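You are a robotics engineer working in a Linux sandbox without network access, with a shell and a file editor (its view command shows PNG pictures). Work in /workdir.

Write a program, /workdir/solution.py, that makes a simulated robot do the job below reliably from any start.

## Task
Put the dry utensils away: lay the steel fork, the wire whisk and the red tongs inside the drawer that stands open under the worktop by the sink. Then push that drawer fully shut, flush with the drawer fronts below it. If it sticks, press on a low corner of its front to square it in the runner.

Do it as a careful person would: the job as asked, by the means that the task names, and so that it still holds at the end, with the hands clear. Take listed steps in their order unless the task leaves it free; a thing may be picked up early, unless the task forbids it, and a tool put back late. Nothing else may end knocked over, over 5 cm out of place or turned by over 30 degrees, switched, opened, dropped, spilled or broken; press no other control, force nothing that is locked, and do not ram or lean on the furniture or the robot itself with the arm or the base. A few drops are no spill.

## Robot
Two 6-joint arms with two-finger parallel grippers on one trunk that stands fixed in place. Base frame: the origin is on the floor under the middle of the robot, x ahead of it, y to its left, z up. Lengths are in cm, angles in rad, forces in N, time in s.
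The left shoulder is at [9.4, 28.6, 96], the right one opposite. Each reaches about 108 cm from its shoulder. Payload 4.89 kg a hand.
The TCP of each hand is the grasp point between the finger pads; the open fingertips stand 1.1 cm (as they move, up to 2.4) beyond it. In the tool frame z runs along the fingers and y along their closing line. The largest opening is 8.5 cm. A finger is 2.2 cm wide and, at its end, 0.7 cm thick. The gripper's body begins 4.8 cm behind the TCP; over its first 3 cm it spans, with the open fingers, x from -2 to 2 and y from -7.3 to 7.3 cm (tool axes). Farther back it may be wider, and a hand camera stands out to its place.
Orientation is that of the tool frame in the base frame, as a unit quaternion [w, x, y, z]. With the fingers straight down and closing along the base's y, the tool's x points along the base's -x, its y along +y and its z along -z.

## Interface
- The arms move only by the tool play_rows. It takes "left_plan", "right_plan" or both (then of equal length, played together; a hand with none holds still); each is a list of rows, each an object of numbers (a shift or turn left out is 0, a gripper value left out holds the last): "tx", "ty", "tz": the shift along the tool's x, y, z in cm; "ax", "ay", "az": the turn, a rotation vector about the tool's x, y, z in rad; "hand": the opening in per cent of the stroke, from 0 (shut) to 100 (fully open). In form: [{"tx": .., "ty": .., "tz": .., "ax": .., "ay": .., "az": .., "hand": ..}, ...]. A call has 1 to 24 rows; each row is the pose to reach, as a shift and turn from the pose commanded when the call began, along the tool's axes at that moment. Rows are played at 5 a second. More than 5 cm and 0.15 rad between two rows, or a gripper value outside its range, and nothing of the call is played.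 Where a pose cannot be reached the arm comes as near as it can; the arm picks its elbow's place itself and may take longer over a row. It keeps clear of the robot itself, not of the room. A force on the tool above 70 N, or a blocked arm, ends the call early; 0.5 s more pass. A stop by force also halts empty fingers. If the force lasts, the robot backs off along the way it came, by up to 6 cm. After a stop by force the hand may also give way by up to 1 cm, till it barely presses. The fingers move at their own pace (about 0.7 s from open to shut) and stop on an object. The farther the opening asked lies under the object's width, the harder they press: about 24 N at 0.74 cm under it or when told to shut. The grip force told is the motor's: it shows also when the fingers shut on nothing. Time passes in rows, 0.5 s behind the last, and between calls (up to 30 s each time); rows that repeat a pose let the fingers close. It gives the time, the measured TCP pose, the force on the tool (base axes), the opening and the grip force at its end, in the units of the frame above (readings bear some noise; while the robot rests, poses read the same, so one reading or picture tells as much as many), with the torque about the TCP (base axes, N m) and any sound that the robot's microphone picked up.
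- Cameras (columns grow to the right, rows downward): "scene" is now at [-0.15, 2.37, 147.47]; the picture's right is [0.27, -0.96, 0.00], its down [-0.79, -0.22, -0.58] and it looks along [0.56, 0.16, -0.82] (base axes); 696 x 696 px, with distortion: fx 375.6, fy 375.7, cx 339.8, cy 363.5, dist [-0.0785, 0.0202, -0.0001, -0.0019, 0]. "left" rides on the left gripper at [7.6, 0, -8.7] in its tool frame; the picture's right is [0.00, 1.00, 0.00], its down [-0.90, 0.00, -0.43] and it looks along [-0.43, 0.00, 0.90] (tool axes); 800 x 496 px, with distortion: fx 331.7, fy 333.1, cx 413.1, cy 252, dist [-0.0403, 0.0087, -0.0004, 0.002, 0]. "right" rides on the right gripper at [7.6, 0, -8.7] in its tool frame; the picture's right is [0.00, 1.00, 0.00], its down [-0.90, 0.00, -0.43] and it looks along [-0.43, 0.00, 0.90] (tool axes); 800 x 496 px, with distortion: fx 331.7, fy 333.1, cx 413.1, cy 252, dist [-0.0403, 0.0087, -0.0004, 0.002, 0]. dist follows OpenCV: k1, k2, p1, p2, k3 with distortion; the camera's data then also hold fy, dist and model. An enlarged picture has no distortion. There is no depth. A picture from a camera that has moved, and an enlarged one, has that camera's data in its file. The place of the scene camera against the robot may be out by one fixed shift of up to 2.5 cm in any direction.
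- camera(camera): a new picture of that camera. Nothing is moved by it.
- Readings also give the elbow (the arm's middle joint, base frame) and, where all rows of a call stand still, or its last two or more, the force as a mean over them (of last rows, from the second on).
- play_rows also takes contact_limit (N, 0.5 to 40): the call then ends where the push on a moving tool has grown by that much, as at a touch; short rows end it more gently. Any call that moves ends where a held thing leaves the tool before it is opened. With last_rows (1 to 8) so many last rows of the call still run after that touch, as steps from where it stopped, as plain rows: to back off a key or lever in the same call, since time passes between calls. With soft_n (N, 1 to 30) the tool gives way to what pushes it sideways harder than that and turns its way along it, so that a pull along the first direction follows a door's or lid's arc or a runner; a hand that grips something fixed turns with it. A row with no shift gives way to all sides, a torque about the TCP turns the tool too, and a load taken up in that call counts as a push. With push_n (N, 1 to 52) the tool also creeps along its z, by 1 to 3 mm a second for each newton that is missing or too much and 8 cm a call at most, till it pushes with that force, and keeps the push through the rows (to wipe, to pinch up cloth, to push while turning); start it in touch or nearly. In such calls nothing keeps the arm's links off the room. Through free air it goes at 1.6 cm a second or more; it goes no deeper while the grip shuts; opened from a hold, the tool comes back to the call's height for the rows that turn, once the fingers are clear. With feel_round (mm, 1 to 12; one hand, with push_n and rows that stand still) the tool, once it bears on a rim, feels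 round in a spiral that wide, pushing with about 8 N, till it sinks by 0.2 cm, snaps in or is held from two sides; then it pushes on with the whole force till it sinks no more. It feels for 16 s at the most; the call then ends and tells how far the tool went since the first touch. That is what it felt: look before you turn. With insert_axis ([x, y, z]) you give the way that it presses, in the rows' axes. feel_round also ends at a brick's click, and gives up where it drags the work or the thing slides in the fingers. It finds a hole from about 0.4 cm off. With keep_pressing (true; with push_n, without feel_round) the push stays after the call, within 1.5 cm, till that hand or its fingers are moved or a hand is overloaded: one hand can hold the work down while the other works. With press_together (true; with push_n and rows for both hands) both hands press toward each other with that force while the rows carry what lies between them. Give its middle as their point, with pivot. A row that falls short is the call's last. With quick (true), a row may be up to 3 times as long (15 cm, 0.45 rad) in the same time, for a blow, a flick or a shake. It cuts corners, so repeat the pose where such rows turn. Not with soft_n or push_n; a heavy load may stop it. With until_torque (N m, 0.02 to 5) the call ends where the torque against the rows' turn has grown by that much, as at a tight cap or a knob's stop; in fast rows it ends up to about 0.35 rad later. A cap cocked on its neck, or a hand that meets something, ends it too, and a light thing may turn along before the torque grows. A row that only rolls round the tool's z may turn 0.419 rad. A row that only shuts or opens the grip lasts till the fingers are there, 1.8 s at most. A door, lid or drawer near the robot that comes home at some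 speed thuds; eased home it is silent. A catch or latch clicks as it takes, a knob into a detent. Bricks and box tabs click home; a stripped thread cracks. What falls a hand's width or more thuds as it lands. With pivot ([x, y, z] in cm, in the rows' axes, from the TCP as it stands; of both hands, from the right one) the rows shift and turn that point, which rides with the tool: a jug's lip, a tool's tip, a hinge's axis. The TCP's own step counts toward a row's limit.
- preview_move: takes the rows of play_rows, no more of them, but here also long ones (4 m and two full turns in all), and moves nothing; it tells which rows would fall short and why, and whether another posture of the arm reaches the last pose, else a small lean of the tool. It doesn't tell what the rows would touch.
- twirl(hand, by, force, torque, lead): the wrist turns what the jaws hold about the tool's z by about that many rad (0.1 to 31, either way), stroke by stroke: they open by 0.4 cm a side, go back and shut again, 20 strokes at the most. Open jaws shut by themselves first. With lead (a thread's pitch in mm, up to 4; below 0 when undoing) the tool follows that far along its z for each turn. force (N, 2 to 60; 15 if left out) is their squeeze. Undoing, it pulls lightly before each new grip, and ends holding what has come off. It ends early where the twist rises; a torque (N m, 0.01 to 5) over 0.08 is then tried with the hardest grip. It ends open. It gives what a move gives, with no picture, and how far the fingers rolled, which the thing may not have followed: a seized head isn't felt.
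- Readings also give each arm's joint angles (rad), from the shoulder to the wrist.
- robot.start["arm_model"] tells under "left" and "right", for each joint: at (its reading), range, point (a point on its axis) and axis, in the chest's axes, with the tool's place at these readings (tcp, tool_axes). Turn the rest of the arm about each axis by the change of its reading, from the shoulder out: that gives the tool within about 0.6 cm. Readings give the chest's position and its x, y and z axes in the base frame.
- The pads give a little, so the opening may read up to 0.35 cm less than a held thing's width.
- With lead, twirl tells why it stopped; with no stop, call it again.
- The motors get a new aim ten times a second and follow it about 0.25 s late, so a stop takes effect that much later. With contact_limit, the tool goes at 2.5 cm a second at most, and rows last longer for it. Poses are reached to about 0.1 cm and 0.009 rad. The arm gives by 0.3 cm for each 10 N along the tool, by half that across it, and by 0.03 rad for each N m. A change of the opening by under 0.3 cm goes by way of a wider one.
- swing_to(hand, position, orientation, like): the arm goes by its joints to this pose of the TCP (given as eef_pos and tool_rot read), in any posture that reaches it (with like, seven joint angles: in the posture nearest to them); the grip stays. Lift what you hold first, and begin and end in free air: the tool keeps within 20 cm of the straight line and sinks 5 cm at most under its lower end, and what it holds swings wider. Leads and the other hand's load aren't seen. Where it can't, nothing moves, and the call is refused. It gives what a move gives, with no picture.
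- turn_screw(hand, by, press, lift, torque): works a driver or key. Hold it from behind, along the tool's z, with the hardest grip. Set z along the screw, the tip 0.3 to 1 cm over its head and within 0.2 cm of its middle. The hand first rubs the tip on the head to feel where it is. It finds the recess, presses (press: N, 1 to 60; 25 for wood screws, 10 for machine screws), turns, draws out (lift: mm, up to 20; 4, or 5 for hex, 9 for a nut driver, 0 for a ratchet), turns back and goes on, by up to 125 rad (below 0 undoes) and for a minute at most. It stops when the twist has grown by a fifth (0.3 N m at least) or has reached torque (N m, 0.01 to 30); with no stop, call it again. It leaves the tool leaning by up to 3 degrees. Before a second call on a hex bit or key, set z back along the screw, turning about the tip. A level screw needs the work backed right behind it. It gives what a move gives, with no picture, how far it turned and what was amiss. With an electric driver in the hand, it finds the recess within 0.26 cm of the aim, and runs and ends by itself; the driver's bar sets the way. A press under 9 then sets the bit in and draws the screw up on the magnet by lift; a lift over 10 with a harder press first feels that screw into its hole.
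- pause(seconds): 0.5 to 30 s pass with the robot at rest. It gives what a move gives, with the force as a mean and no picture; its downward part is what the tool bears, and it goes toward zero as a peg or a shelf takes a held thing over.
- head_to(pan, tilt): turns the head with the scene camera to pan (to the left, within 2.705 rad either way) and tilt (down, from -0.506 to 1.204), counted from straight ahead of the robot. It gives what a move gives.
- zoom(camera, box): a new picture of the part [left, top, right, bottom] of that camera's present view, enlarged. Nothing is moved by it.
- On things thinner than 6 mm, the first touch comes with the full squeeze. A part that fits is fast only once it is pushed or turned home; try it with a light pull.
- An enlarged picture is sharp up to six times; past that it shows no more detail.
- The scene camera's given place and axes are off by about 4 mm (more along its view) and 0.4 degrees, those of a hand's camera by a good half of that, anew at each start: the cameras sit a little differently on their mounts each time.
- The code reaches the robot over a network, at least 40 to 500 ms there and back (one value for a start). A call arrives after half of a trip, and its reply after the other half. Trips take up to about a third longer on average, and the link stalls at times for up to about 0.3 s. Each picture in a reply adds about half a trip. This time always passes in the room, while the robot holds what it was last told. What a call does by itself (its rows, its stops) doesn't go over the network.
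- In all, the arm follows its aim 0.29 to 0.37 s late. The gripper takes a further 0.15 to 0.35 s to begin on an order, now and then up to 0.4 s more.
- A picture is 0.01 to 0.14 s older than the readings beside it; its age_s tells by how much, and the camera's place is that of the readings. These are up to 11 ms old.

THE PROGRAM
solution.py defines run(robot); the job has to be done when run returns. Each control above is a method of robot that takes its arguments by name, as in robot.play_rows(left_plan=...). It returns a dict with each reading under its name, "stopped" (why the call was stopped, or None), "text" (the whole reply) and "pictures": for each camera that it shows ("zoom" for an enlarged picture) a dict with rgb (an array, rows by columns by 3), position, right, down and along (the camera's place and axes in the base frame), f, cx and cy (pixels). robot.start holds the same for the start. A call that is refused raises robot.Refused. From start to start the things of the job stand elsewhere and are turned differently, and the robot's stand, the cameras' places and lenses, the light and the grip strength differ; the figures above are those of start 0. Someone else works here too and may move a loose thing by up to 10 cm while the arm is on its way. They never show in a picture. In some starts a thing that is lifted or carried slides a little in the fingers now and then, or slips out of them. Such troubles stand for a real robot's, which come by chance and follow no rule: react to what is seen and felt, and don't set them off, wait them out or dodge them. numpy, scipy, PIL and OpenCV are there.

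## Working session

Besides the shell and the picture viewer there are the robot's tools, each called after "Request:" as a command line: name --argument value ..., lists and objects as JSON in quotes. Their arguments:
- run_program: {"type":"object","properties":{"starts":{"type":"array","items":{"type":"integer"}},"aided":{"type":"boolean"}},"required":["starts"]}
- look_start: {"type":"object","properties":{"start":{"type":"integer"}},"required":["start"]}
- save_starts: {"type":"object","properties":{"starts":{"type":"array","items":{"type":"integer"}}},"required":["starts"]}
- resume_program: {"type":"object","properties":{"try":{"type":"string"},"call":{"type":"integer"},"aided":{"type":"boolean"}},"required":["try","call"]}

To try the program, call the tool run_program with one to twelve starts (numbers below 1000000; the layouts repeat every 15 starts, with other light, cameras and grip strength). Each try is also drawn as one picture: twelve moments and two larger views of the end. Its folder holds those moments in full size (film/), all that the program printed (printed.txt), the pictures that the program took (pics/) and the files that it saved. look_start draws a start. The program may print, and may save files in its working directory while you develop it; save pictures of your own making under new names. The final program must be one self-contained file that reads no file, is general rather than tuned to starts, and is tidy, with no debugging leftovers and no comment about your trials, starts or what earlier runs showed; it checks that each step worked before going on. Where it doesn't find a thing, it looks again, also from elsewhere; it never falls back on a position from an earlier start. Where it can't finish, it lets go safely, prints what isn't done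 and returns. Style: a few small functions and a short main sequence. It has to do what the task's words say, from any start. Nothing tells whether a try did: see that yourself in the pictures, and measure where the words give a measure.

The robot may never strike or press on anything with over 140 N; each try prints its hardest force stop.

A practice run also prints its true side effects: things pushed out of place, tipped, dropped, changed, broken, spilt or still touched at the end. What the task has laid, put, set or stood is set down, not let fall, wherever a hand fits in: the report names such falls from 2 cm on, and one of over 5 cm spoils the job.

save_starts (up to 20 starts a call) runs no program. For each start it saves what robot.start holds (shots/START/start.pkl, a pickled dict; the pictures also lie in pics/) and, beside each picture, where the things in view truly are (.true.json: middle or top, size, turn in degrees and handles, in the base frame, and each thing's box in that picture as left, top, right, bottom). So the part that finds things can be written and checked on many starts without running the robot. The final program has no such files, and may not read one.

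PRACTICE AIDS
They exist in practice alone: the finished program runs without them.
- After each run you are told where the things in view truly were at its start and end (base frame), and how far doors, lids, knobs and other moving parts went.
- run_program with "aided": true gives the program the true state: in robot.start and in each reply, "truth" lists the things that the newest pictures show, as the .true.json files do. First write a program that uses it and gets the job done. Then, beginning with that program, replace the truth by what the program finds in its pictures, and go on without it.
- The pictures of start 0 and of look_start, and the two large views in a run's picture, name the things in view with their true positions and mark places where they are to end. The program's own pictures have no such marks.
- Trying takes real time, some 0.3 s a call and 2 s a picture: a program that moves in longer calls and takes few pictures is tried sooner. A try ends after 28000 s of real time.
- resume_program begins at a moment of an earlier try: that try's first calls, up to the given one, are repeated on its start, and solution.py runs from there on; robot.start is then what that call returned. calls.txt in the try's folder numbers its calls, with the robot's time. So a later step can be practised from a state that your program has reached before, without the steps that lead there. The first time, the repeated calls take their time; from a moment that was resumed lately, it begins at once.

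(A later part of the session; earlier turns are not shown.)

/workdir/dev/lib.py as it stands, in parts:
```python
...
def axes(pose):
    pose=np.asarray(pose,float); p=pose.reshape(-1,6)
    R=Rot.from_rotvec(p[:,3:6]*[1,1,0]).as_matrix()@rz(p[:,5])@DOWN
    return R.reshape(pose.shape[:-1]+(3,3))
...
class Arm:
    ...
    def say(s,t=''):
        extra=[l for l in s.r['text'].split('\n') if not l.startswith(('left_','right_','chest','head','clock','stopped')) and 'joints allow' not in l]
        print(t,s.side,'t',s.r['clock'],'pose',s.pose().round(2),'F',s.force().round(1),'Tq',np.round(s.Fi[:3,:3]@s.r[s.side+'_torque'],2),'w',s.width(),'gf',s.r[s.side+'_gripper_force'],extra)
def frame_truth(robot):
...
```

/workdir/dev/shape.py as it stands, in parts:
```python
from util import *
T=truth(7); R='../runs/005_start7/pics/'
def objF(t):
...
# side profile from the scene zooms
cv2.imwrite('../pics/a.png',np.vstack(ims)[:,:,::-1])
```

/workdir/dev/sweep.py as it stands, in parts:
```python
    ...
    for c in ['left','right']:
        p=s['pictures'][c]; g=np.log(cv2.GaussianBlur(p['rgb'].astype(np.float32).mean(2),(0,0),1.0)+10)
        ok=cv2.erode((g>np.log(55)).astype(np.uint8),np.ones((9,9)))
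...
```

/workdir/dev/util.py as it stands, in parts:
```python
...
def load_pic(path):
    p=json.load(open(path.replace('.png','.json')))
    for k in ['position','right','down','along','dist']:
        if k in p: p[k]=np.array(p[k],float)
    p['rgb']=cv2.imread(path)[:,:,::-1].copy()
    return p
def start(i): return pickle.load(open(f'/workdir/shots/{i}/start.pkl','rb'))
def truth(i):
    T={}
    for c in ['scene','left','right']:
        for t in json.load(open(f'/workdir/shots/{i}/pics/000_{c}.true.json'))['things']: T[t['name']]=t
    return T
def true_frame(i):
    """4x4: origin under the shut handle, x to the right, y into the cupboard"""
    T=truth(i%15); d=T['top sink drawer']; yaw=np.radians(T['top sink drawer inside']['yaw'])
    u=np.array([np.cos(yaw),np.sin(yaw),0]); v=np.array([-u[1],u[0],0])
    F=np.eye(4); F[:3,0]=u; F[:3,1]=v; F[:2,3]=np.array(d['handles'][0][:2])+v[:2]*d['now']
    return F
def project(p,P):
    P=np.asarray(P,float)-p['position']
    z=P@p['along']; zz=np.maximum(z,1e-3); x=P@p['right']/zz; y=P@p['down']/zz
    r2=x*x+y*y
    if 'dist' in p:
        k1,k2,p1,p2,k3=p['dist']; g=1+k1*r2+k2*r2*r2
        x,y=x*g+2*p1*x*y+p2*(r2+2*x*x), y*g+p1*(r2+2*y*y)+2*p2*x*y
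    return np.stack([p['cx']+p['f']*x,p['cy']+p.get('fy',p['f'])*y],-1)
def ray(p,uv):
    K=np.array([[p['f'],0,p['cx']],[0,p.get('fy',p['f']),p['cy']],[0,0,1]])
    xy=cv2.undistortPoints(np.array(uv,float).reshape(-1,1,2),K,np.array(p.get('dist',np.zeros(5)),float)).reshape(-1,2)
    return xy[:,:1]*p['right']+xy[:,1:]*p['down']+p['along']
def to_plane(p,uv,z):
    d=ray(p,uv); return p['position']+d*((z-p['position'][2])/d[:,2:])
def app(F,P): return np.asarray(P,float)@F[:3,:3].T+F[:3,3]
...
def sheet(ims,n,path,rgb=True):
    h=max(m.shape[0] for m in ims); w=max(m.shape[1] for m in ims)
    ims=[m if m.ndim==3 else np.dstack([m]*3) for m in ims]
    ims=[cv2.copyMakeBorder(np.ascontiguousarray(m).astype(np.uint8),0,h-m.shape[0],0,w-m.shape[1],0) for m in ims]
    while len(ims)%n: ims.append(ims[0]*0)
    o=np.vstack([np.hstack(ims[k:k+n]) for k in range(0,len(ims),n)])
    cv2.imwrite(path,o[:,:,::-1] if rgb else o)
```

View /workdir/pics/a.png

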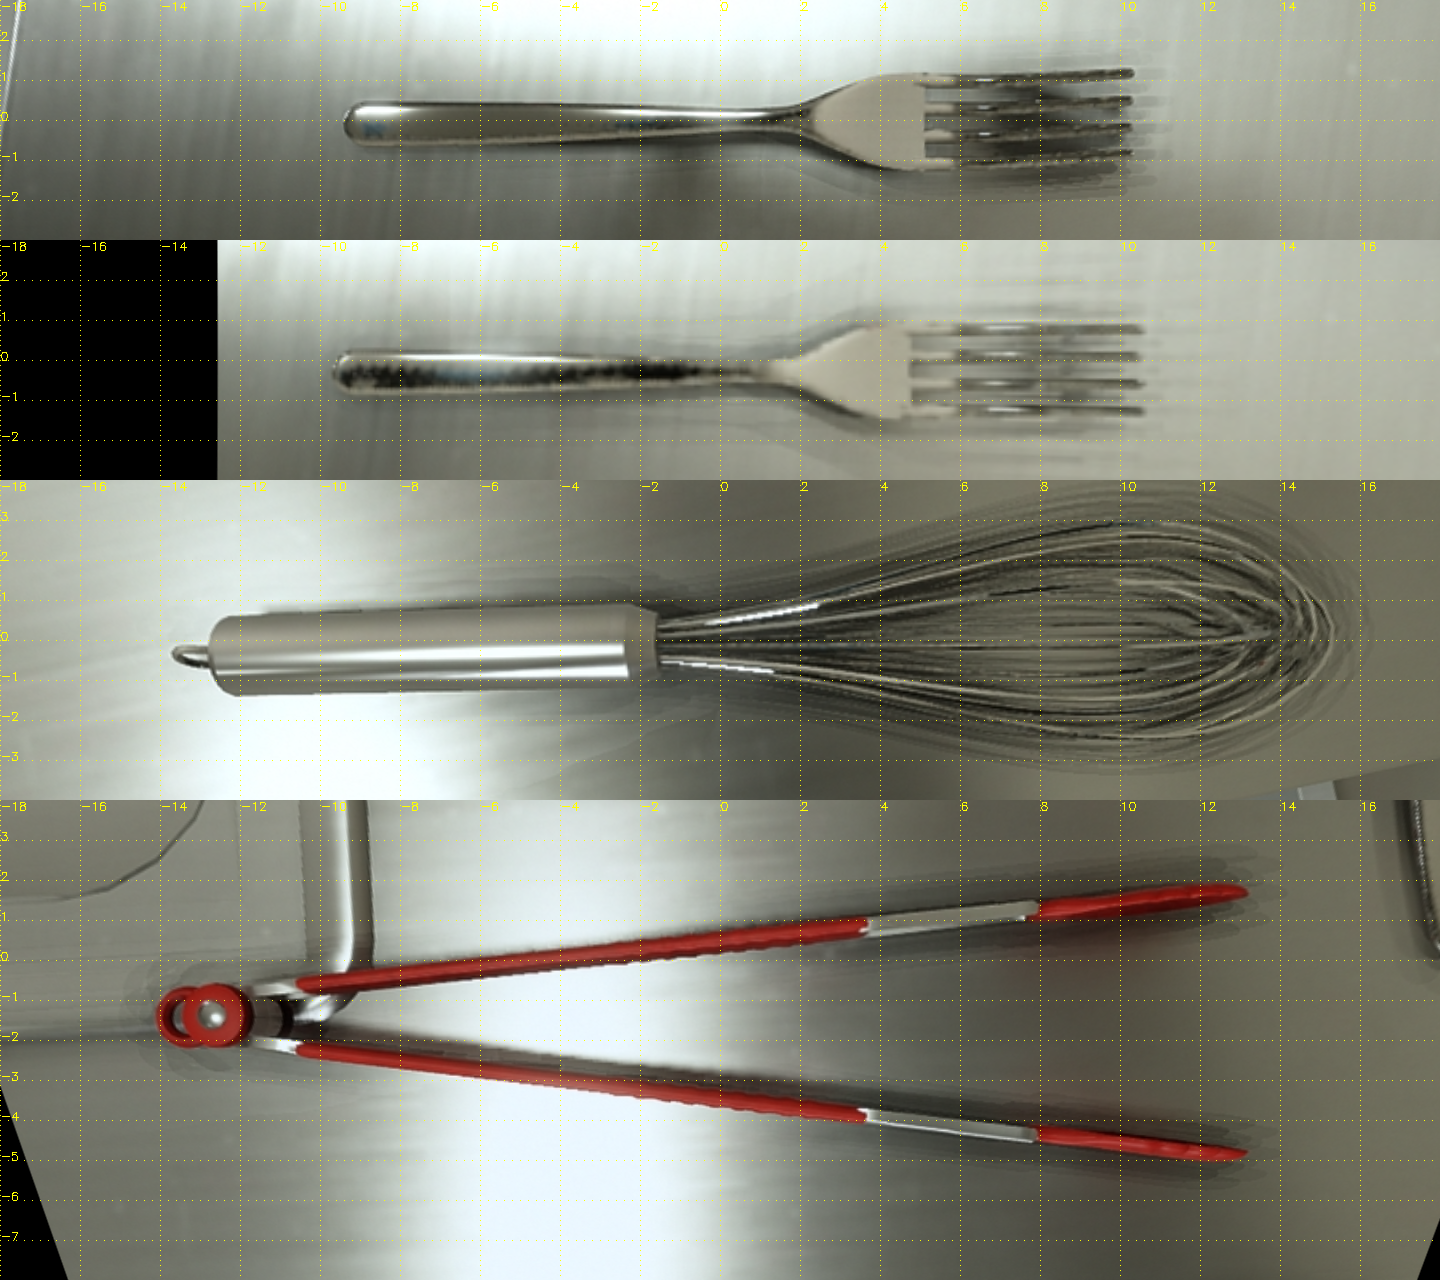

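```bash
cd /workdir/dev; cat > room.py <<'E'
from util import *
from lib import *
def tri(obs):
    A=np.zeros((3,3)); b=np.zeros(3); L=[]
    for i,c,uv in obs:
        p=start(i)['pictures'][c]; Fi=np.linalg.inv(true_frame(i))
        o=app(Fi,p['position']); d=Fi[:3,:3]@ray(p,uv)[0]; d/=np.linalg.norm(d)
        M=np.eye(3)-np.outer(d,d); A+=M; b+=M@o; L.append((M,o))
    x=np.linalg.solve(A,b); return np.round(x,1),[float(round(np.linalg.norm(M@(x-o)),2)) for M,o in L]
S='scene'
print('wall corner top',tri([(13,S,(406,2)),(14,S,(375,2))]), tri([(13,S,(386,205)),(14,S,(367,195))]))
print('tap top',tri([(13,S,(16,168)),(14,S,(76,200)),(5,S,(44,121))]))
print('tap spout',tri([(13,S,(40,244)),(14,S,(103,264)),(5,S,(68,200))]))
print('tap base',tri([(13,S,(96,277)),(14,S,(132,302)),(5,S,(124,236))]))
for i,uvs in [(6,[(20,561),(627,570),(598,520),(450,460)]),(0,[(2,595),(230,478),(696,602)]),(16,[(675,657),(440,497)])]:
    print('plate',to_plane(start(i)['pictures'][S],uvs,79.75).round(1))
for i,uvs in [(9,[(650,570),(520,475)]),(14,[(690,585),(520,470)])]:
    print('skirt',app(np.linalg.inv(true_frame(i)),to_plane(start(i)['pictures'][S],uvs,8)).round(1))
for i,uvs in [(13,[(140,262),(177,258),(168,352),(20,378),(160,280),(155,345)])]:
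    print('sink',app(np.linalg.inv(true_frame(i)),to_plane(start(i)['pictures'][S],uvs,91)).round(1))
# hand: tool-frame grid on the pictures
ims=[]
for f,pos,yaw in [('076_zoom',[.38,8.1,99.61],2.94),('114_zoom',[-39.4,8.47,99.53],3.09),('036_zoom',[-17.05,15.69,99.71],1.71)]:
    p=load_pic('../runs/005_start7/pics/'+f+'.png'); F=true_frame(7); R=axes([*pos,0,0,yaw]); G=np.eye(4)
    G[:3,:3]=F[:3,:3]@R; G[:3,3]=app(F,pos)
    a,b=np.meshgrid(np.arange(-14,14,.05),np.arange(-32,5,.05))
    m=project(p,app(G,np.stack([a,a*0,b] if yaw>2 else [a*0,a,b],-1))).astype(np.float32); im=cv2.remap(cv2.convertScaleAbs(p['rgb'],alpha=1.6),m[...,0],m[...,1],1)
    for x in range(-14,14,2): im[::6,int((x+14)/.05)]=(255,255,0); cv2.putText(im,str(x),(int((x+14)/.05),10),0,.4,(255,255,0))
    for x in range(-32,5,2): im[int((x+32)/.05),::6]=(255,255,0); cv2.putText(im,str(x),(0,int((x+32)/.05)),0,.4,(255,255,0))
    ims.append(im)
sheet(ims,3,'../pics/a.png')
E
python3 room.py
```

```text
wall corner top (array([ 32.9,  59.2, 159.6]), [3.49, 3.49]) (array([ 32.1,  57.8, 102.5]), [0.73, 0.73])
tap top (array([-71.5,  44.3, 127.4]), [0.69, 1.05, 0.65])
tap spout (array([-73. ,  36.5, 113. ]), [0.72, 0.62, 0.66])
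tap base (array([-71.8,  51.7,  93.6]), [0.38, 0.09, 0.39])
plate [[ 15.5  57.2  79.8]
 [-12.3 -55.3  79.8]
 [ -3.3 -55.6  79.8]
 [ 16.1 -30.7  79.8]]
plate [[-12.6  55.3  79.8]
 [ 15.9  27.8  79.8]
 [ 16.4 -52.7  79.8]]
plate [[-10.9 -55.7  79.8]
 [ 17.4 -22.5  79.8]]
skirt [[  47.1 -107.9    8. ]
 [  48.4  -54.4    8. ]]
skirt [[  49.1 -124.7    8. ]
 [  39.5  -55.7    8. ]]
sink [[-59.9  62.5  91. ]
 [-46.8  60.9  91. ]
 [-46.5  10.3  91. ]
 [-82.5  11.8  91. ]
 [-51.6  47.3  91. ]
 [-50.1  14.1  91. ]]
```

View /workdir/pics/a.png

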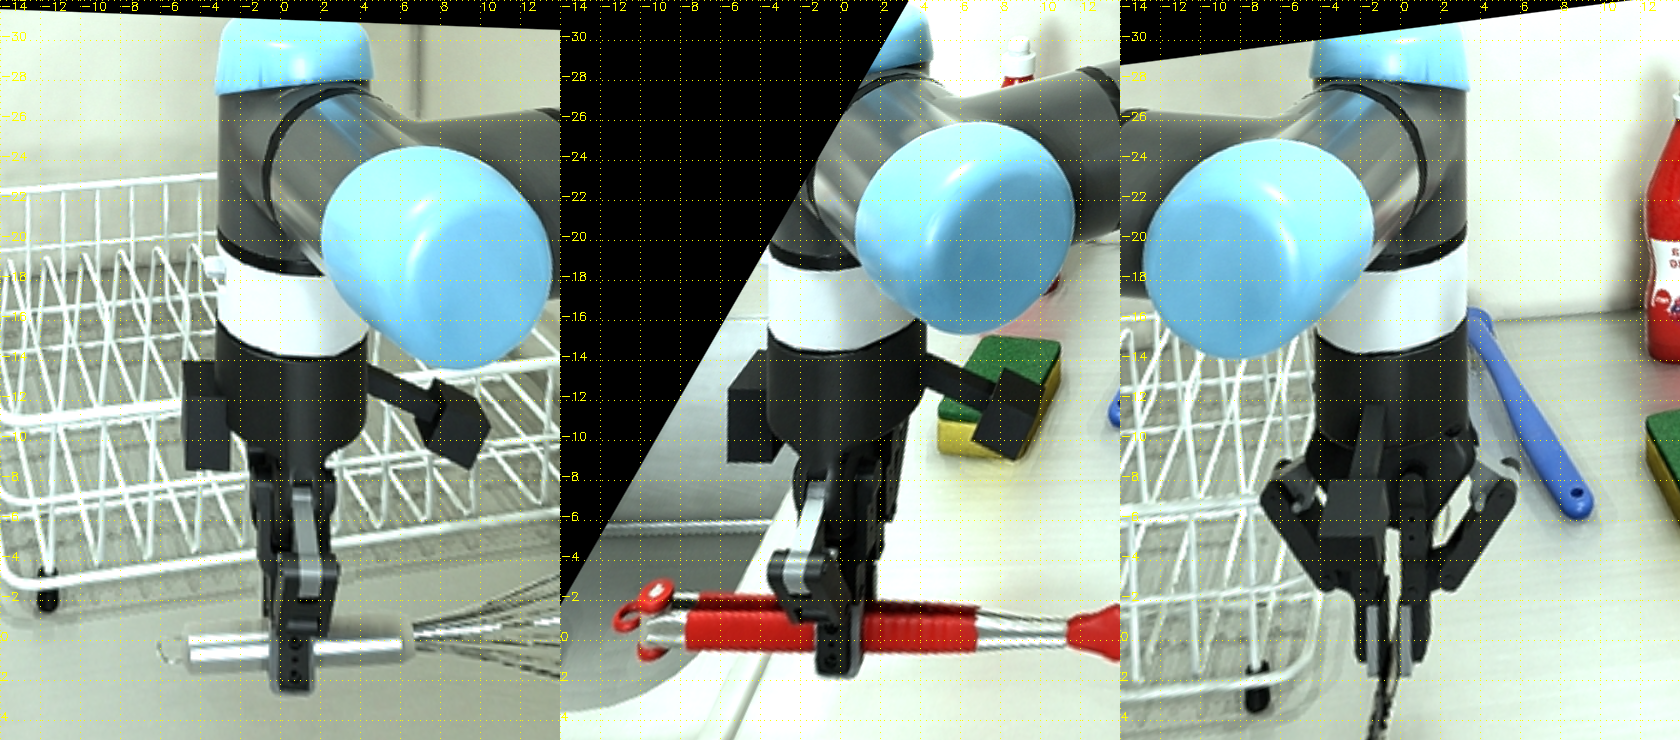

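```bash
cd /workdir/dev; cat > core.py <<'E'
import itertools
from dataclasses import dataclass

import cv2
import numpy as np
from scipy.spatial.transform import Rotation

# The kitchen frame has its origin on the floor under the worktop's front edge, in the middle of
# the drawer: x runs along the edge to the right, y into the cupboard, z up. Lengths are in cm.
WORKTOP, WORKTOP_UNDERSIDE, OVERHANG = 91.0, 88.0, 4.0
FLOOR, RIM, INNER, OUTER = 76.8, 84.4, 25.65, 26.85      # the drawer's box: heights, half widths
FRONT_LOW, FRONT_TOP, FRONT_HALF = 73.5, 86.8, 29.8      # its front
BAR_HEIGHT, BAR_HALF, BAR_STAND = 80.5, 10.0, 3.8        # its handle
SIDE_WALL = 32.0
RACK = np.array([21.0, 16.0, 12.5])                      # the dish rack's half sides and height

UPPER_ARM, FOREARM, WRIST_SIDE, WRIST_LINK, HAND_LENGTH = 42.5, 39.2, 13.3, 10.0, 24.2
FULL_OPENING = 8.5
FINGERS_DOWN = np.diag([-1.0, 1.0, -1.0])
UP = np.array([0.0, 0.0, 1.0])
RAISE = np.array([0.0, 0.0, 1.0, 0.0, 0.0, 0.0])


@dataclass(frozen=True)
class Utensil:
    """Sizes along the utensil's own x, which runs from its middle toward its head."""
    name: str
    profile: tuple      # (x, half width, height of the centre line)
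    grip_at: float      # near the balance point
    grip_width: float   # what the fingers read when they hold it
    opening: float      # of the fingers, to take it and to let it go
    roll_cost: float    # how badly it takes a hand that leans across it
    spot: tuple         # where its middle should come to lie in the drawer


FORK = Utensil('fork', ((-9.6, 0.55, 0.3), (-5, 0.5, 0.8), (1, 0.35, 1.1), (4.3, 1.2, 0.4),
                        (7, 1.2, 0.6), (9.8, 1.15, 2.0)), -1.3, 0.8, 3.2, 12.0, (-15.5, -12))
WHISK = Utensil('whisk', ((-13, 1.05, 1.05), (-2.2, 1.05, 1.8), (-1, 0.55, 1.9), (2, 1.0, 2.1),
                          (7, 2.25, 2.45), (10, 2.65, 2.65), (12.5, 2.2, 2.8), (14.3, 0.8, 2.95)),
                -4.0, 2.0, 4.6, 3.0, (8, -9))
TONGS = Utensil('tongs', ((-13.6, 0.8, 1.5), (-10.5, 1.0, 1.5), (13.2, 3.5, 1.5)),
                -1.0, 1.3, 7.0, 6.0, (7, -15.5))


class Trouble(Exception):
    """A step did not work; the text says why."""


# ---------------------------------------------------------------- geometry
# A pose of a hand is [x, y, z, lean about x, lean about y, yaw]; a place of a thing is
# [x, y, z of what it lies on, heading].

def wrap(angle):
    return (angle + np.pi) % (2 * np.pi) - np.pi


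def unit(v):
    return v / np.maximum(np.linalg.norm(v, axis=-1, keepdims=True), 1e-9)


def level(angle):
    """The level unit vector with this heading."""
    return np.stack([np.cos(angle), np.sin(angle), np.zeros_like(angle)], -1)


def turn(angle):
    return Rotation.from_rotvec(np.multiply.outer(angle, UP)).as_matrix()


def tool_axes(pose):
    return Rotation.from_rotvec(pose[..., 3:] * [1, 1, 0]).as_matrix() @ turn(pose[..., 5]) @ FINGERS_DOWN


def pose_from(position, axes):
    lean = unit(np.cross(-UP, axes[:, 2])) * np.arccos(np.clip(-axes[2, 2], -1, 1))
    upright = Rotation.from_rotvec(-lean).as_matrix() @ axes @ FINGERS_DOWN
    return np.array([*position, *lean[:2], np.arctan2(upright[1, 0], upright[0, 0])])


def backed_off(pose, by):
    return np.concatenate([pose[..., :3] - by * tool_axes(pose)[..., 2], pose[..., 3:]], -1)


def steps(start, goal, shift=4.0, rotation=0.12):
    count = max(np.linalg.norm(goal[:3] - start[:3]) / shift, np.linalg.norm(goal[3:] - start[3:]) / rotation)
    return np.linspace(start, goal, int(count) + 2)[1:]


def tip_length(opening):
    """How far the fingertips stand beyond the TCP."""
    return np.interp(opening, [0, 2, 3.5, 5, 7, 8.5], [2.35, 2.37, 2.28, 2.09, 1.63, 1.1])


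def fingertips(opening):
    return np.array([[x, y * (opening / 2 + 0.7), tip_length(opening)] for x in (-1.1, 1.1) for y in (-1, 1)])


def hand_balls(opening):
    """Balls [x, y, z, radius] in the tool frame that cover the hand above its fingertips."""
    gap = opening / 2
    finger = [(gap + 0.4, tip_length(opening) - 1.6, 0.9), (gap + 1, -1.5, 1.3), (gap + 2.2, -3.5, 1.6), (5.4, -6.5, 1.9)]
    return np.array([(0, side * y, z, r) for y, z, r in finger for side in (-1, 1)]
                    + [(0, 0, -z, 4.3) for z in (11, 15, 19, 23, 27)]
                    + [(8.4, 0, -10.4, 2.2), (-4.3, 0, -10.5, 2.4)])


def utensil_balls(thing, place):
    x, half, height = np.transpose(thing.profile)
    along = np.linspace(x[0], x[-1], 15)
    centres = place[:3] + np.outer(along, level(place[3])) + np.outer(np.interp(along, x, height), UP)
    return np.column_stack([centres, np.interp(along, x, half)])


def gap_to_boxes(balls, boxes, frame=(0, 0, 0, 0)):
    """Least distance of each set of balls to boxes [x0, x1, y0, y1, z0, z1] that stand in a frame."""
    points = (balls[..., :3] - frame[:3]) @ turn(frame[3])
    boxes = np.array(boxes, float)
    out = np.maximum(boxes[:, 0::2] - points[..., None, :], points[..., None, :] - boxes[:, 1::2])
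    distance = np.linalg.norm(np.maximum(out, 0), axis=-1) + np.minimum(out.max(-1), 0)
    return (distance - balls[..., 3:]).min((-1, -2))


def gap_to_balls(balls, others):
    distance = np.linalg.norm(balls[..., None, :3] - others[:, :3], axis=-1)
    return (distance - balls[..., 3:] - others[:, 3]).min((-1, -2))


def from_frame(frame, point):
    return turn(frame[3]) @ point + frame[:3]


# ---------------------------------------------------------------- the robot in the kitchen

class World:
    """The robot's newest readings and what has been seen of the kitchen, in the kitchen frame."""

    def __init__(self, robot):
        self.robot = robot
        self.readings = dict(robot.start)
        self.base = np.zeros(4)     # the place of the robot's base frame
        self.drawer_out = None
        self.rack = None
        self.places = {}
        self.arms = [Arm(self, 'left'), Arm(self, 'right')]

    def call(self, control, **arguments):
        reply = getattr(self.robot, control)(**arguments)
        self.readings.update(reply)
        return reply

    def furniture(self, with_drawer=True):
        face = OVERHANG - self.drawer_out
        fixed = [[-300, 300, 0, 99, WORKTOP_UNDERSIDE, WORKTOP], [-300, 300, OVERHANG + 2, 99, 0, WORKTOP],
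                 [SIDE_WALL, 300, -300, 300, 0, 300],
                 [-300, 300, 56, 300, 0, 300], [-300, -30, 44, 99, 0, 116], [-300, -62, 32, 99, 0, 131]]
        drawer = [[-FRONT_HALF, FRONT_HALF, face, face + 1.8, FRONT_LOW, FRONT_TOP],
                  [-OUTER, OUTER, face, face + 3, FLOOR, RIM], [-OUTER, OUTER, face, 9, FRONT_LOW, FLOOR],
                  [-OUTER, -INNER, face, 9, FLOOR, RIM], [INNER, OUTER, face, 9, FLOOR, RIM]]
        return fixed + drawer if with_drawer else fixed


class Arm:
    def __init__(self, world, side):
        self.world, self.side = world, side
        self.inward = 1 if side == 'right' else -1
        self.mount = np.add(world.readings['chest position'], world.readings['arm_model'][side]['point'][0])

    @property
    def other(self):
        return next(arm for arm in self.world.arms if arm is not self)

    def reading(self, name):
        return self.world.readings[f'{self.side}_{name}']

    def pose(self):
        w, x, y, z = self.reading('tool_rot')
        axes = turn(self.world.base[3]) @ Rotation.from_quat([x, y, z, w]).as_matrix()
        return self.unwound(pose_from(from_frame(self.world.base, self.reading('eef_pos')), axes))

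    def joints(self, pose):
        """Where the arm's joints stand for poses of the hand, and whether it can take these poses."""
        axes, mount = tool_axes(pose), from_frame(self.world.base, self.mount)
        wrist = pose[..., :3] - HAND_LENGTH * axes[..., 2]
        x, y, _ = np.moveaxis(wrist - mount, -1, 0)
        bearing = np.arctan2(y, x) - self.inward * np.arcsin(np.minimum(WRIST_SIDE / np.hypot(x, y), 1))
        left = level(bearing + np.pi / 2)
        link = np.cross(axes[..., 2], left)
        forearm_end = wrist - WRIST_LINK * unit(link) - self.inward * WRIST_SIDE * left
        out, up = ((forearm_end - mount) * level(bearing)).sum(-1), forearm_end[..., 2] - mount[2]
        span = np.hypot(out, up)
        rise = np.arctan2(up, out) + np.arccos(np.minimum((span**2 + UPPER_ARM**2 - FOREARM**2) / (2 * span * UPPER_ARM), 1))
        elbow = mount + UPPER_ARM * (level(bearing) * np.cos(rise)[..., None] + np.multiply.outer(np.sin(rise), UP))
        twist = np.arctan2(-(link * axes[..., 1]).sum(-1), -(link * axes[..., 0]).sum(-1))
        able = ((span < UPPER_ARM + FOREARM - 0.8) & (span > 20) & (out > 3) & (np.abs(twist) < 2.92)
                & (np.linalg.norm(link, axis=-1) > 0.4))
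        yaw = self.world.base[3] + wrap(bearing - self.world.base[3]) + twist
        return dict(mount=mount, elbow=elbow, forearm_end=forearm_end, wrist=wrist, link=unit(link),
                    inward=self.inward * left, yaw=yaw, span=span, able=able)

    def unwound(self, pose):
        """The same pose, with its yaw counted within the wrist's range."""
        yaw = self.joints(pose)['yaw']
        return np.concatenate([pose[..., :5], (yaw + wrap(pose[..., 5] - yaw))[..., None]], -1)

    def balls(self, poses, in_hand):
        """Balls that cover the links, and the given balls of the tool frame, at each of the poses."""
        j = self.joints(poses)
        corner = j['forearm_end'] + WRIST_SIDE * j['inward']
        parts = [(j['elbow'] + 14 * j['inward'], j['mount'] + 14 * j['inward'], 5, 7.0),
                 (j['elbow'], j['forearm_end'], 7, 5.5),
                 (j['forearm_end'] - 2 * j['inward'], corner, 4, 5.0),
                 (corner - 2 * j['link'], j['wrist'], 3, 5.0)]
        centres = [a + t * (b - a) for a, b, count, _ in parts for t in np.linspace(0, 1, count)]
        radii = [radius for _, _, count, radius in parts for _ in range(count)] + list(in_hand[:, 3])
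        hand = poses[:, None, :3] + in_hand[:, :3] @ tool_axes(poses).transpose(0, 2, 1)
        centres = np.concatenate([np.stack(centres, 1), hand], 1)
        return np.concatenate([centres, np.broadcast_to(np.array(radii)[:, None], (*centres.shape[:2], 1))], -1)

    def room(self, poses, in_hand, but=None, with_drawer=True, with_other=True):
        """The clearance of arm and hand at each of the poses; far below 0 where it cannot go."""
        world, able = self.world, self.joints(poses)['able']
        room = np.full(len(poses), -99.0)
        if not able.any():
            return room
        balls = self.balls(poses[able], in_hand)
        gaps = [gap_to_boxes(balls, world.furniture(with_drawer)),
                gap_to_boxes(balls, [[-13, 16, -56, 56, 70, 80], [-5, 3, -3, 3, 80, 140], [-10, 6, -8, 8, 140, 160]], world.base) - 1]
        if world.rack is not None:
            gaps.append(gap_to_boxes(balls, [[-RACK[0], RACK[0], -RACK[1], RACK[1], 0, RACK[2]]], world.rack))
        if with_other:
            gaps.append(gap_to_balls(balls, self.other.balls(self.other.pose()[None], hand_balls(FULL_OPENING))[0]) - 3)
        gaps += [gap_to_balls(balls, utensil_balls(thing, place)) + 0.5
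                 for thing, place in world.places.items() if thing is not but]
        room[able] = np.min(gaps, 0)
        return room

    def play(self, poses, opening=None, **options):
        """Plays up to 24 poses as rows; gives the reply."""
        now = self.pose()
        axes = tool_axes(now)
        turns = Rotation.from_matrix(axes.T @ tool_axes(poses)).as_rotvec()
        rows = [dict(zip(('tx', 'ty', 'tz', 'ax', 'ay', 'az'), map(float, row)))
                for row in np.hstack([(poses[:, :3] - now[:3]) @ axes, turns])]
        return self.world.call('play_rows', **{f'{self.side}_plan': rows}, **options)

    def go(self, goal, shift=4.0, **options):
        """Moves in a straight line; gives the reason if it was stopped."""
        goal = self.unwound(goal)
        for _ in range(8):
            poses = steps(self.pose(), goal, shift, 0.03 * shift)
            stopped = self.play(poses[:24], **options)['stopped']
            if stopped or len(poses) <= 24:
                return stopped
        return 'the hand does not get there'

    def follow(self, route, **options):
        for goal in route:
            stopped = self.go(goal, **options)
            if stopped or np.linalg.norm(self.pose()[:3] - goal[:3]) > 1.0:
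                raise Trouble(f'the {self.side} hand was held up: {stopped or "it fell short"}')

    def grip(self, opening):
        self.world.call('play_rows', **{f'{self.side}_plan': [{'hand': float(100 * opening / FULL_OPENING)}]})
        return self.reading('grip_width')

    def route_room(self, route, in_hand, **options):
        route = self.unwound(np.array(route))
        poses = np.vstack([route[:1]] + [steps(a, b, 2.0) for a, b in zip(route, route[1:])])
        return self.room(poses, in_hand, **options)

    def route_to(self, goal, margin=2.5):
        """Poses that lead the empty hand to the goal: straight, or raised and by a detour."""
        now, in_hand = self.pose(), hand_balls(self.reading('grip_width'))
        goal = self.unwound(goal)
        routes = [[goal]]
        for height in (108, 118, 130):
            a, b = (pose + RAISE * max(height - pose[2], 0) for pose in (now, goal))
            routes += [[a, goal], [a, b, goal]]
            for x, y in itertools.product((-5, -25, -50), (-5, -20)):
                routes.append([a, np.array([x, y, height, 0, 0, (a[5] + b[5]) / 2]), goal])
                routes.append([a, np.array([x, y, height, 0, 0, (a[5] + b[5]) / 2]), b, goal])
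        for route in routes:
            room = self.route_room([now] + route, in_hand)
            if room.min() > max(min(margin, room[0] - 0.5, room[-1] - 0.5), -50):
                return route
        raise Trouble(f'no clear way for the {self.side} hand')

    def travel(self, goal):
        self.follow(self.route_to(goal))

    def rest(self):
        """Takes the hand up and out of the way of the other hand and of the head's view."""
        mount, ahead = from_frame(self.world.base, self.mount), self.world.base[3]
        bearings = ahead - self.inward * np.radians([25, 15, 5, -5, -15, -25, -35])
        poses = np.array([[*(mount + reach * level(b))[:2], 128, 0, 0, b] for b in bearings for reach in (34, 40)])
        room = self.room(poses, hand_balls(FULL_OPENING), with_other=False)
        goal = poses[np.argmax(np.minimum(room, 4))]
        if np.linalg.norm(self.pose()[:3] - goal[:3]) > 6:
            self.travel(goal)


# ---------------------------------------------------------------- planning

@dataclass
class Grasp:
    arm: Arm
    flip: float     # 0 or pi: the hand's yaw against the utensil's heading
    pitch: float    # the hand's lean along the utensil
    roll: float     # and across it

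    def pose(self, thing, places, roll=None):
        """The hand's pose on a utensil at these places, the shut fingertips just off the surface."""
        roll = self.roll if roll is None else roll
        heading = places[..., 3]
        lean = roll * level(heading) + self.pitch * level(heading + np.pi / 2)
        pose = np.concatenate([places[..., :3] + thing.grip_at * level(heading), lean[..., :2],
                               (heading + self.flip)[..., None]], -1)
        axes = tool_axes(pose)
        height = np.interp(thing.grip_at, *np.transpose(thing.profile)[::2])
        lift = 0.25 - (axes[..., 2, :] @ fingertips(thing.grip_width).T).min(-1)
        return backed_off(pose + RAISE * height, ((lift - height) / -axes[..., 2, 2])[..., None])

    def load(self, thing, opening):
        """Balls in the tool frame for the hand with the utensil in it."""
        place = np.zeros(4)
        pose, balls = self.pose(thing, place, 0), utensil_balls(thing, place)
        balls[:, :3] = (balls[:, :3] - pose[:3]) @ tool_axes(pose)
        return np.vstack([hand_balls(opening), balls])


def plan_laying(grasp, thing):
    """The cost, place and pose for laying the utensil down in the drawer with this grasp."""
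    xs, ys, headings = np.arange(-16, 17, 2.0), np.arange(-18, -6, 1.0), np.radians(np.arange(0, 360, 45))
    places = np.array([[x, y, FLOOR, h] for x in xs for y in ys for h in headings])
    poses = grasp.pose(thing, places, 0)
    arm, room = grasp.arm, np.full(len(places), 3.0)
    for height, in_hand in [(5, grasp.load(thing, thing.grip_width)), (11, grasp.load(thing, thing.grip_width)),
                            (0, None), (5, hand_balls(thing.opening)), (19, hand_balls(thing.opening))]:
        left = room > 0.3
        if not left.any():
            return None
        if in_hand is None:
            gap = arm.room(poses[left], hand_balls(thing.opening)[2:], but=thing, with_other=False)
            laid = np.array([utensil_balls(thing, place) for place in places[left]])
            for other, place in arm.world.places.items():
                if other is not thing:
                    gap = np.minimum(gap, gap_to_balls(laid, utensil_balls(other, place)) + 0.5)
        else:
            gap = arm.room(poses[left] + RAISE * height, in_hand, but=thing, with_other=False)
        room[left] = np.minimum(room[left], gap)
    cost = 0.15 * np.linalg.norm((places[:, :2] - thing.spot) * [1, 2], axis=1) + 3 / np.maximum(room, 0.1)
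    best = np.argmin(np.where(room > 0.3, cost, np.inf))
    return (cost[best], places[best], poses[best]) if room[best] > 0.3 else None


def plan_grasp(world, thing, prefer=None):
    """The best way to take the utensil where it lies that also lets it be laid in the drawer."""
    place, options = world.places[thing], []
    for arm, flip, pitch, roll in itertools.product(world.arms, (0, np.pi), np.radians([0, 12, -12, 25, -25, 40, -40]),
                                                    np.radians([0, 8, -8, 16, -16, 25, -25, 35, -35])):
        grasp = Grasp(arm, flip, pitch, roll)
        pose = grasp.pose(thing, place)
        poses = np.array([backed_off(pose, by) for by in (0, 4, 9, 14)] + [pose + RAISE * 6])
        room = arm.room(poses, hand_balls(thing.opening) + [0, 0, -0.3, 0], but=thing, with_other=False).min()
        if room > 0.2:
            stretch = max(arm.joints(poses)['span'].max() - 78, 0)
            same = prefer is not None and (arm, flip) == (prefer.arm, prefer.flip)
            options.append((3 * abs(pitch) + thing.roll_cost * abs(roll) + 0.3 * stretch + 0.5 / min(room, 1.2) - same, grasp))
    best, layings = None, {}
    for cost, grasp in sorted(options, key=lambda option: option[0]):
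        if best and cost + 1 > best[0]:
            break
        key = (grasp.arm, grasp.flip, grasp.pitch)
        if key not in layings:
            layings[key] = plan_laying(grasp, thing)
        if layings[key] and (not best or cost + layings[key][0] < best[0]):
            best = (cost + layings[key][0], grasp)
    if not best:
        raise Trouble(f'no hand can take the {thing.name} where it lies')
    return best[1]
E
cat > sim.py <<'E'
import sys,time; from core import *; import util, numpy as np
np.set_printoptions(suppress=True,linewidth=200,precision=2)
class R: pass
def true_place(t,base):
    p=from_frame(base,np.array(t['centre'],float)); h=np.radians(t['yaw'])+base[3]
    if t['name']=='tongs': p=p-1.5*level(np.array(h+np.pi/2))
    return np.array([p[0],p[1],WORKTOP if p[2]>88 else FLOOR,wrap(h)])
def true_base(T):
    d=T['top sink drawer']; yaw=np.radians(T['top sink drawer inside']['yaw'])
    o=np.array([*d['handles'][0][:2],0])+level(np.array(yaw+np.pi/2))*(d['now']-.2)
    return np.array([*(turn(-yaw)@-o),-yaw])
def world(i):
    r=R(); r.start=util.start(i); w=World(r); T=util.truth(i); w.base=true_base(T); w.drawer_out=30
    w.rack=np.array([8.1,36.4,91,0])
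    for th in (FORK,WHISK,TONGS): w.places[th]=true_place(T[th.name],w.base)
    return w
if __name__=='__main__':
  for i in range(15):
    w=world(i); print(i,[round(float(a.room(a.pose()[None],hand_balls(8.5))[0]),1) for a in w.arms],end=' ')
    for th in (FORK,WHISK,TONGS):
        t=time.time(); g=plan_grasp(w,th); c,pl,po=plan_laying(g,th); w.places[th]=pl
        print('|',th.name,g.arm.side[0],round(g.flip),round(np.degrees(g.pitch)),round(np.degrees(g.roll)),'c%.1f'%c,pl[:2],round(np.degrees(pl[3])),'%.1fs'%(time.time()-t),end=' ')
    print()
E
python3 sim.py
```

```text
0 [2.9, -1.3] | fork l 0 0 0 c1.3 [-14. -12.] 45 1.5s | whisk l 3 0 0 c1.4 [  8. -10.] 180 0.7s | tongs l 0 12 0 c4.5 [  8. -15.] 0 4.7s 
1 [8.0, 8.0] | fork l 0 0 0 c1.3 [-14. -12.] 45 1.1s | whisk r 0 0 -25 c1.4 [  8. -10.] 180 1.8s | tongs r 0 0 -8 c5.3 [  8. -15.] 0 4.8s 
2 [7.8, 8.0] | fork l 0 0 0 c1.3 [-14. -12.] 45 1.1s | whisk r 0 0 25 c1.4 [  8. -10.] 180 1.0s | tongs l 0 -12 0 c6.9 [  8. -15.] 0 4.7s 
3 [7.4, 3.0] | fork r 3 -12 0 c1.2 [-14. -12.] 45 0.9s | whisk r 0 0 0 c1.4 [  8. -10.] 180 0.9s | tongs r 0 0 0 c5.3 [  8. -15.] 0 4.0s 
4 [5.7, 8.0] | fork l 0 0 0 c1.3 [-14. -12.] 45 1.5s | whisk l 0 0 0 c1.4 [  8. -10.] 180 1.0s | tongs l 0 12 0 c4.5 [  8. -15.] 0 4.6s 
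5 [8.0, -0.9] | fork r 3 -12 0 c1.2 [-14. -12.] 45 0.9s | whisk r 0 0 0 c1.5 [  8. -10.] 0 0.9s | tongs l 0 0 0 c4.5 [  6. -15.] 180 4.7s 
6 [8.0, 6.2] | fork l 0 25 0 c1.3 [-14. -12.] 45 0.9s | whisk r 0 0 0 c1.5 [  8. -10.] 0 0.9s | tongs l 0 0 0 c4.5 [  6. -15.] 180 3.9s 
7 [8.0, 0.7] | fork l 3 -12 0 c1.2 [-14. -12.] 135 2.6s | whisk r 0 0 0 c1.5 [  8. -10.] 0 0.9s | tongs l 0 12 0 c4.5 [  8. -15.] 180 5.3s 
8 [8.0, -0.8] | fork l 3 -12 0 c1.2 [-14. -12.] 135 1.1s | whisk r 0 0 16 c1.5 [  8. -10.] 0 0.9s | tongs l 0 12 0 c4.5 [  8. -15.] 180 4.6s 
9 [8.0, 8.0] | fork l 0 0 0 c1.3 [-14. -12.] 45 0.9s | whisk r 0 0 16 c1.4 [  8. -10.] 180 1.6s | tongs r 0 12 -8 c4.5 [  8. -15.] 0 3.7s 
10 [8.0, 8.0] | fork l 0 0 0 c1.3 [-14. -12.] 45 0.9s | whisk r 0 0 -16 c1.4 [  8. -10.] 180 1.3s | tongs r 0 12 16 c4.5 [  8. -15.] 0 4.2s 
11 [8.0, 0.7] | fork l 0 0 0 c1.3 [-14. -12.] 45 1.3s | whisk l 0 0 0 c1.4 [  8. -10.] 180 0.9s | tongs l 0 12 0 c4.5 [  8. -15.] 0 4.7s 
12 [8.0, 2.0] | fork l 0 0 0 c1.3 [-14. -12.] 45 1.1s | whisk r 0 0 0 c1.4 [  8. -10.] 180 0.9s | tongs r 0 12 0 c4.5 [  8. -15.] 0 4.6s 
13 [8.0, -0.4] | fork l 0 25 0 c1.3 [-14. -12.] 45 1.1s | whisk r 0 12 -8 c1.4 [  8. -10.] 180 0.9s | tongs l 0 0 0 c5.3 [  8. -15.] 0 4.5s 
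14 [8.0, 8.0] | fork l 0 0 0 c1.3 [-14. -12.] 45 0.5s | whisk r 3 -12 25 c1.4 [  8. -10.] 180 1.5s | tongs r 0 12 8 c4.5 [  8. -15.] 0 3.4s 
```

```bash
cd /workdir/dev; df -h /workdir | tail -1; python3 - <<'E'
s=open('core.py').read()
s=s.replace("(0, None), (5, hand_balls(thing.opening)), (19, hand_balls(thing.opening))]","(0, None), (5, hand_balls(thing.opening - 1.2)), (19, hand_balls(thing.opening - 1.2))]")
s=s.replace("arm.room(poses[left], hand_balls(thing.opening)[2:]","arm.room(poses[left], hand_balls(thing.opening - 1.2)[2:]")
open('core.py','w').write(s)
E
cat > skills.py <<'E'
from core import *
import vision


def view_pose(arm, target, distance):
    """The cost and pose from which this hand's camera looks down on the target."""
    mount = from_frame(arm.world.base, arm.mount)
    away = np.arctan2(*(target - mount)[1::-1])
    options = np.array(list(itertools.product(np.radians([0, 10, 20, 30, 40, 50]), np.radians([90, 60, 120, 30, 0, 150]))))
    poses = np.array([[*target, *(-lean * level(away + np.pi / 2))[:2], yaw] for lean, yaw in options])
    poses[:, :3] -= tool_axes(poses) @ [2.5, 0, distance]
    room = arm.room(poses, hand_balls(FULL_OPENING), with_other=False)
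    cost = np.where(room > 3, 2 * options[:, 0] + np.abs(options[:, 1] - np.pi / 2), np.inf)
    return cost.min(), poses[cost.argmin()]


def look_at(world, target, distance=28):
    """A picture of the target from above, by the hand that is best placed for it."""
    views = [(*view_pose(arm, np.array(target, float), distance), arm) for arm in world.arms]
    cost, pose, arm = min(views, key=lambda v: v[0] + 0.01 * np.linalg.norm(v[1][:3] - v[2].pose()[:3]))
    if np.isinf(cost):
        raise Trouble('no hand can look at that place')
    arm.other.rest()
    arm.travel(pose)
    arm.grip(FULL_OPENING)
    return vision.picture(world, arm.side)


def survey(world, wanted):
    for target in [(8, 12, WORKTOP), (-28, 17, WORKTOP), (0, -12, FLOOR + 4)]:
        pic = look_at(world, target)
        vision.note(world, pic, 'survey')
        if target[0] < 0 and all(t in world.places for t in wanted):
            return
    if not all(t in world.places for t in wanted):
        raise Trouble('not found')


def line_up(world, thing):
    """Brings a hand over the utensil, looking again until it lies where the hand expects it."""
    grasp = None
    for _ in range(6):
        grasp = plan_grasp(world, thing, grasp)
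        print('  grasp', grasp.arm.side, round(grasp.flip), np.degrees([grasp.pitch, grasp.roll]).round(), world.places[thing].round(2))
        arm = grasp.arm
        arm.other.rest()
        for height in (13, 5):
            expected = world.places[thing]
            goal = backed_off(grasp.pose(thing, expected), height)
            if height > 9:
                arm.travel(goal)
            else:
                arm.grip(thing.opening)
                arm.follow([goal])
            vision.note(world, vision.picture(world, arm.side), f'hover{height} {thing.name}')
            change = world.places[thing] - expected
            if np.linalg.norm(change[:2]) > 2 or abs(wrap(change[3])) > 0.2:
                print('  MOVED', change.round(2), 'at', height)
                break
        else:
            return grasp
    raise Trouble(f'the {thing.name} does not lie still')


def take(grasp, thing):
    """Feels for the surface beside the utensil and shuts the fingers on it."""
    arm, pose = grasp.arm, grasp.pose(thing, grasp.arm.world.places[thing])
    arm.follow([backed_off(pose, 3.5)])
    stopped = arm.go(backed_off(pose, -1.6), shift=0.5, contact_limit=4)
    now = arm.pose()
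    lowest = now[2] + (fingertips(thing.opening) @ tool_axes(now)[2]).min() - arm.world.places[thing][2]
    print('  touch', round(lowest, 2), bool(stopped))
    if lowest > 0.8:
        raise Trouble(f'a finger met something beside the {thing.name}')
    grip_pose = pose + RAISE * max(lowest, -0.5) * bool(stopped)
    if grip_pose[2] < now[2] + 0.15:
        arm.follow([now + RAISE * 0.15])
        arm.grip(thing.grip_width + 1 if thing is not TONGS else 4.5)
    arm.follow([grip_pose])
    width = arm.grip(0)
    print('  width', width, arm.reading('gripper_force'))
    if width < 0.25:
        raise Trouble(f'the fingers missed the {thing.name}')


def carry_route(grasp, thing, goal):
    arm, load = grasp.arm, grasp.load(thing, thing.grip_width)
    now, goal = arm.pose(), arm.unwound(goal)
    best = None
    for height, y, turned in itertools.product((5, 8, 12, 17), (6, 2, -4), (0.7, 0.3, 0, 1)):
        z = goal[2] - FLOOR + WORKTOP + height
        up = np.array([*now[:2], z, *now[3:]])
        over = np.array([*goal[:2], z, *goal[3:]])
        edge = np.array([goal[0], y, z, *(up + turned * (over - up))[3:]])
        route = [up, edge, over, goal + RAISE * 3] if now[2] > RIM else [now + RAISE * 4, goal + RAISE * 4, goal + RAISE * 3]
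        room = arm.route_room(route[:-1], load, but=thing).min()
        if room > 1.2:
            return route
        if best is None or room > best[0]:
            best = (room, route)
    if best[0] < 0:
        raise Trouble('no clear way to the drawer')
    return best[1]


def lay(grasp, thing):
    arm, world = grasp.arm, grasp.arm.world
    _, place, pose = plan_laying(grasp, thing)
    route = carry_route(grasp, thing, pose)
    print('  lay', place.round(2), [r.round(1).tolist() for r in route])
    for k, goal in enumerate(route):
        stopped = arm.go(goal, shift=2.5, **({'contact_limit': 8} if k == len(route) - 1 else {}))
        print('  carry', k, stopped, arm.reading('grip_width'), world.readings['clock'], [l for l in world.readings['text'].split('\n') if 'heard' in l])
        if stopped or arm.reading('grip_width') < 0.25:
            vision.note(world, vision.picture(world, arm.side), f'lost {thing.name}')
            raise Trouble(f'carry stopped: {stopped}')
    vision.note(world, vision.picture(world, arm.side), f'held {thing.name}')
    stopped = arm.go(pose - RAISE, shift=0.5, contact_limit=5)
    print('  down', (arm.pose() - pose).round(2), stopped and stopped[:70], arm.reading('grip_width'))
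    arm.follow([arm.pose() + RAISE * 0.1])
    arm.grip(thing.opening - 1.2)
    world.places[thing] = place
    arm.follow([pose + RAISE * 19])
    arm.grip(FULL_OPENING)
    vision.note(world, vision.picture(world, arm.side), f'laid {thing.name}')
    print('  laid err', (world.places[thing] - place).round(2))


def put_away(world, thing):
    for _ in range(4):
        grasp = None
        try:
            grasp = line_up(world, thing)
            take(grasp, thing)
            lay(grasp, thing)
            return
        except Trouble as trouble:
            print('TROUBLE', thing.name, trouble)
            if grasp:
                grasp.arm.grip(thing.opening)
                grasp.arm.go(grasp.arm.pose() + RAISE * max(106 - grasp.arm.pose()[2], 0))
            look_at(world, (0, -12, FLOOR + 4))
            survey(world, [thing])
            vision.note(world, look_at(world, (0, -12, FLOOR + 4)), 'drawer')
            print('  now at', world.places[thing].round(2))


def push_pose(x, y, z, lean, swing=0.0, yaw=np.pi / 2):
    """The pose in which the shut fingertips, leaning toward the cupboard, touch a front at y."""
    pose = np.array([x, y, z, *(lean * level(np.array(swing)))[:2], yaw + swing])
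    tips = fingertips(0) @ tool_axes(pose).T
    pose[:3] -= [tips[:, 0].mean(), tips[:, 1].max(), tips[:, 2].mean()]
    return pose


def shut(world, x=-13, z=80):
    arm = world.arms[1]
    arm.other.rest()
    face = OVERHANG - world.drawer_out - (BAR_STAND + .6 if abs(x) < 10 else 0)
    first = push_pose(x, face - 2, max(z, 80), 0.3)
    arm.travel(first + RAISE * 14)
    arm.grip(0)
    arm.follow([first])
    for y in (-10, OVERHANG + 1):
        stopped = arm.go(push_pose(x, y, z, 0.8), shift=1, contact_limit=20)
        print('  push', arm.pose().round(2), stopped and stopped[:70], [l for l in world.readings['text'].split('\n') if 'heard' in l])
        if stopped:
            break
    arm.follow([backed_off(arm.pose(), 10)])


def run(robot):
    world = World(robot)
    vision.find_kitchen(world)
    for arm in world.arms:
        arm.rest()
    vision.note(world, vision.picture(world, 'scene'), 'scene')
    vision.note(world, look_at(world, (0, -12, 84), 38), 'drawer')
    survey(world, (FORK, WHISK, TONGS))
    for thing in (FORK, WHISK, TONGS):
        print(thing.name)
        put_away(world, thing)
    vision.note(world, look_at(world, (0, -12, FLOOR + 4), 30), 'drawer')
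    shut(world)
E
cat > vision.py <<'E'
from core import *
import pickle, sim
LOG=[]; ALL={}
def find_kitchen(world):
    T={t['name']:t for t in world.readings['truth']}; world.base=sim.true_base(T); world.drawer_out=30; world.rack=np.array([8.1,36.4,91,0])
def picture(world,cam):
    r=world.call('camera',camera=cam); p=r['pictures'][cam]; p['truth']=r['truth']; p['cam']=cam
    return p
def note(world,p,tag):
    for t in p['truth']:
        ALL[t['name']]=t
        for th in (FORK,WHISK,TONGS):
            if th.name==t['name']:
                world.places[th]=sim.true_place(t,world.base)
                if tag.split()[0] in('held','lost','laid') and tag.endswith(th.name): print('  truth',tag,from_frame(world.base,np.array(t['centre'],float)).round(1),'tilt',t.get('tilt'),t.get('size'))
    q=dict(p); q['rgb']=cv2.imencode('.png',p['rgb'])[1]; q.update(tag=tag,base=world.base,all=dict(ALL),width=world.readings.get(p['cam']+'_grip_width'))
    pickle.dump(q,open(f'data{len(LOG):03d}.pkl','wb')); LOG.append(1)
E
cat > ../solution.py <<'E'
import sys; sys.path.insert(0,'/workdir/dev')
from skills import run
E
```

```text
/dev/vda        252G  1.6G   80G   2% /
```

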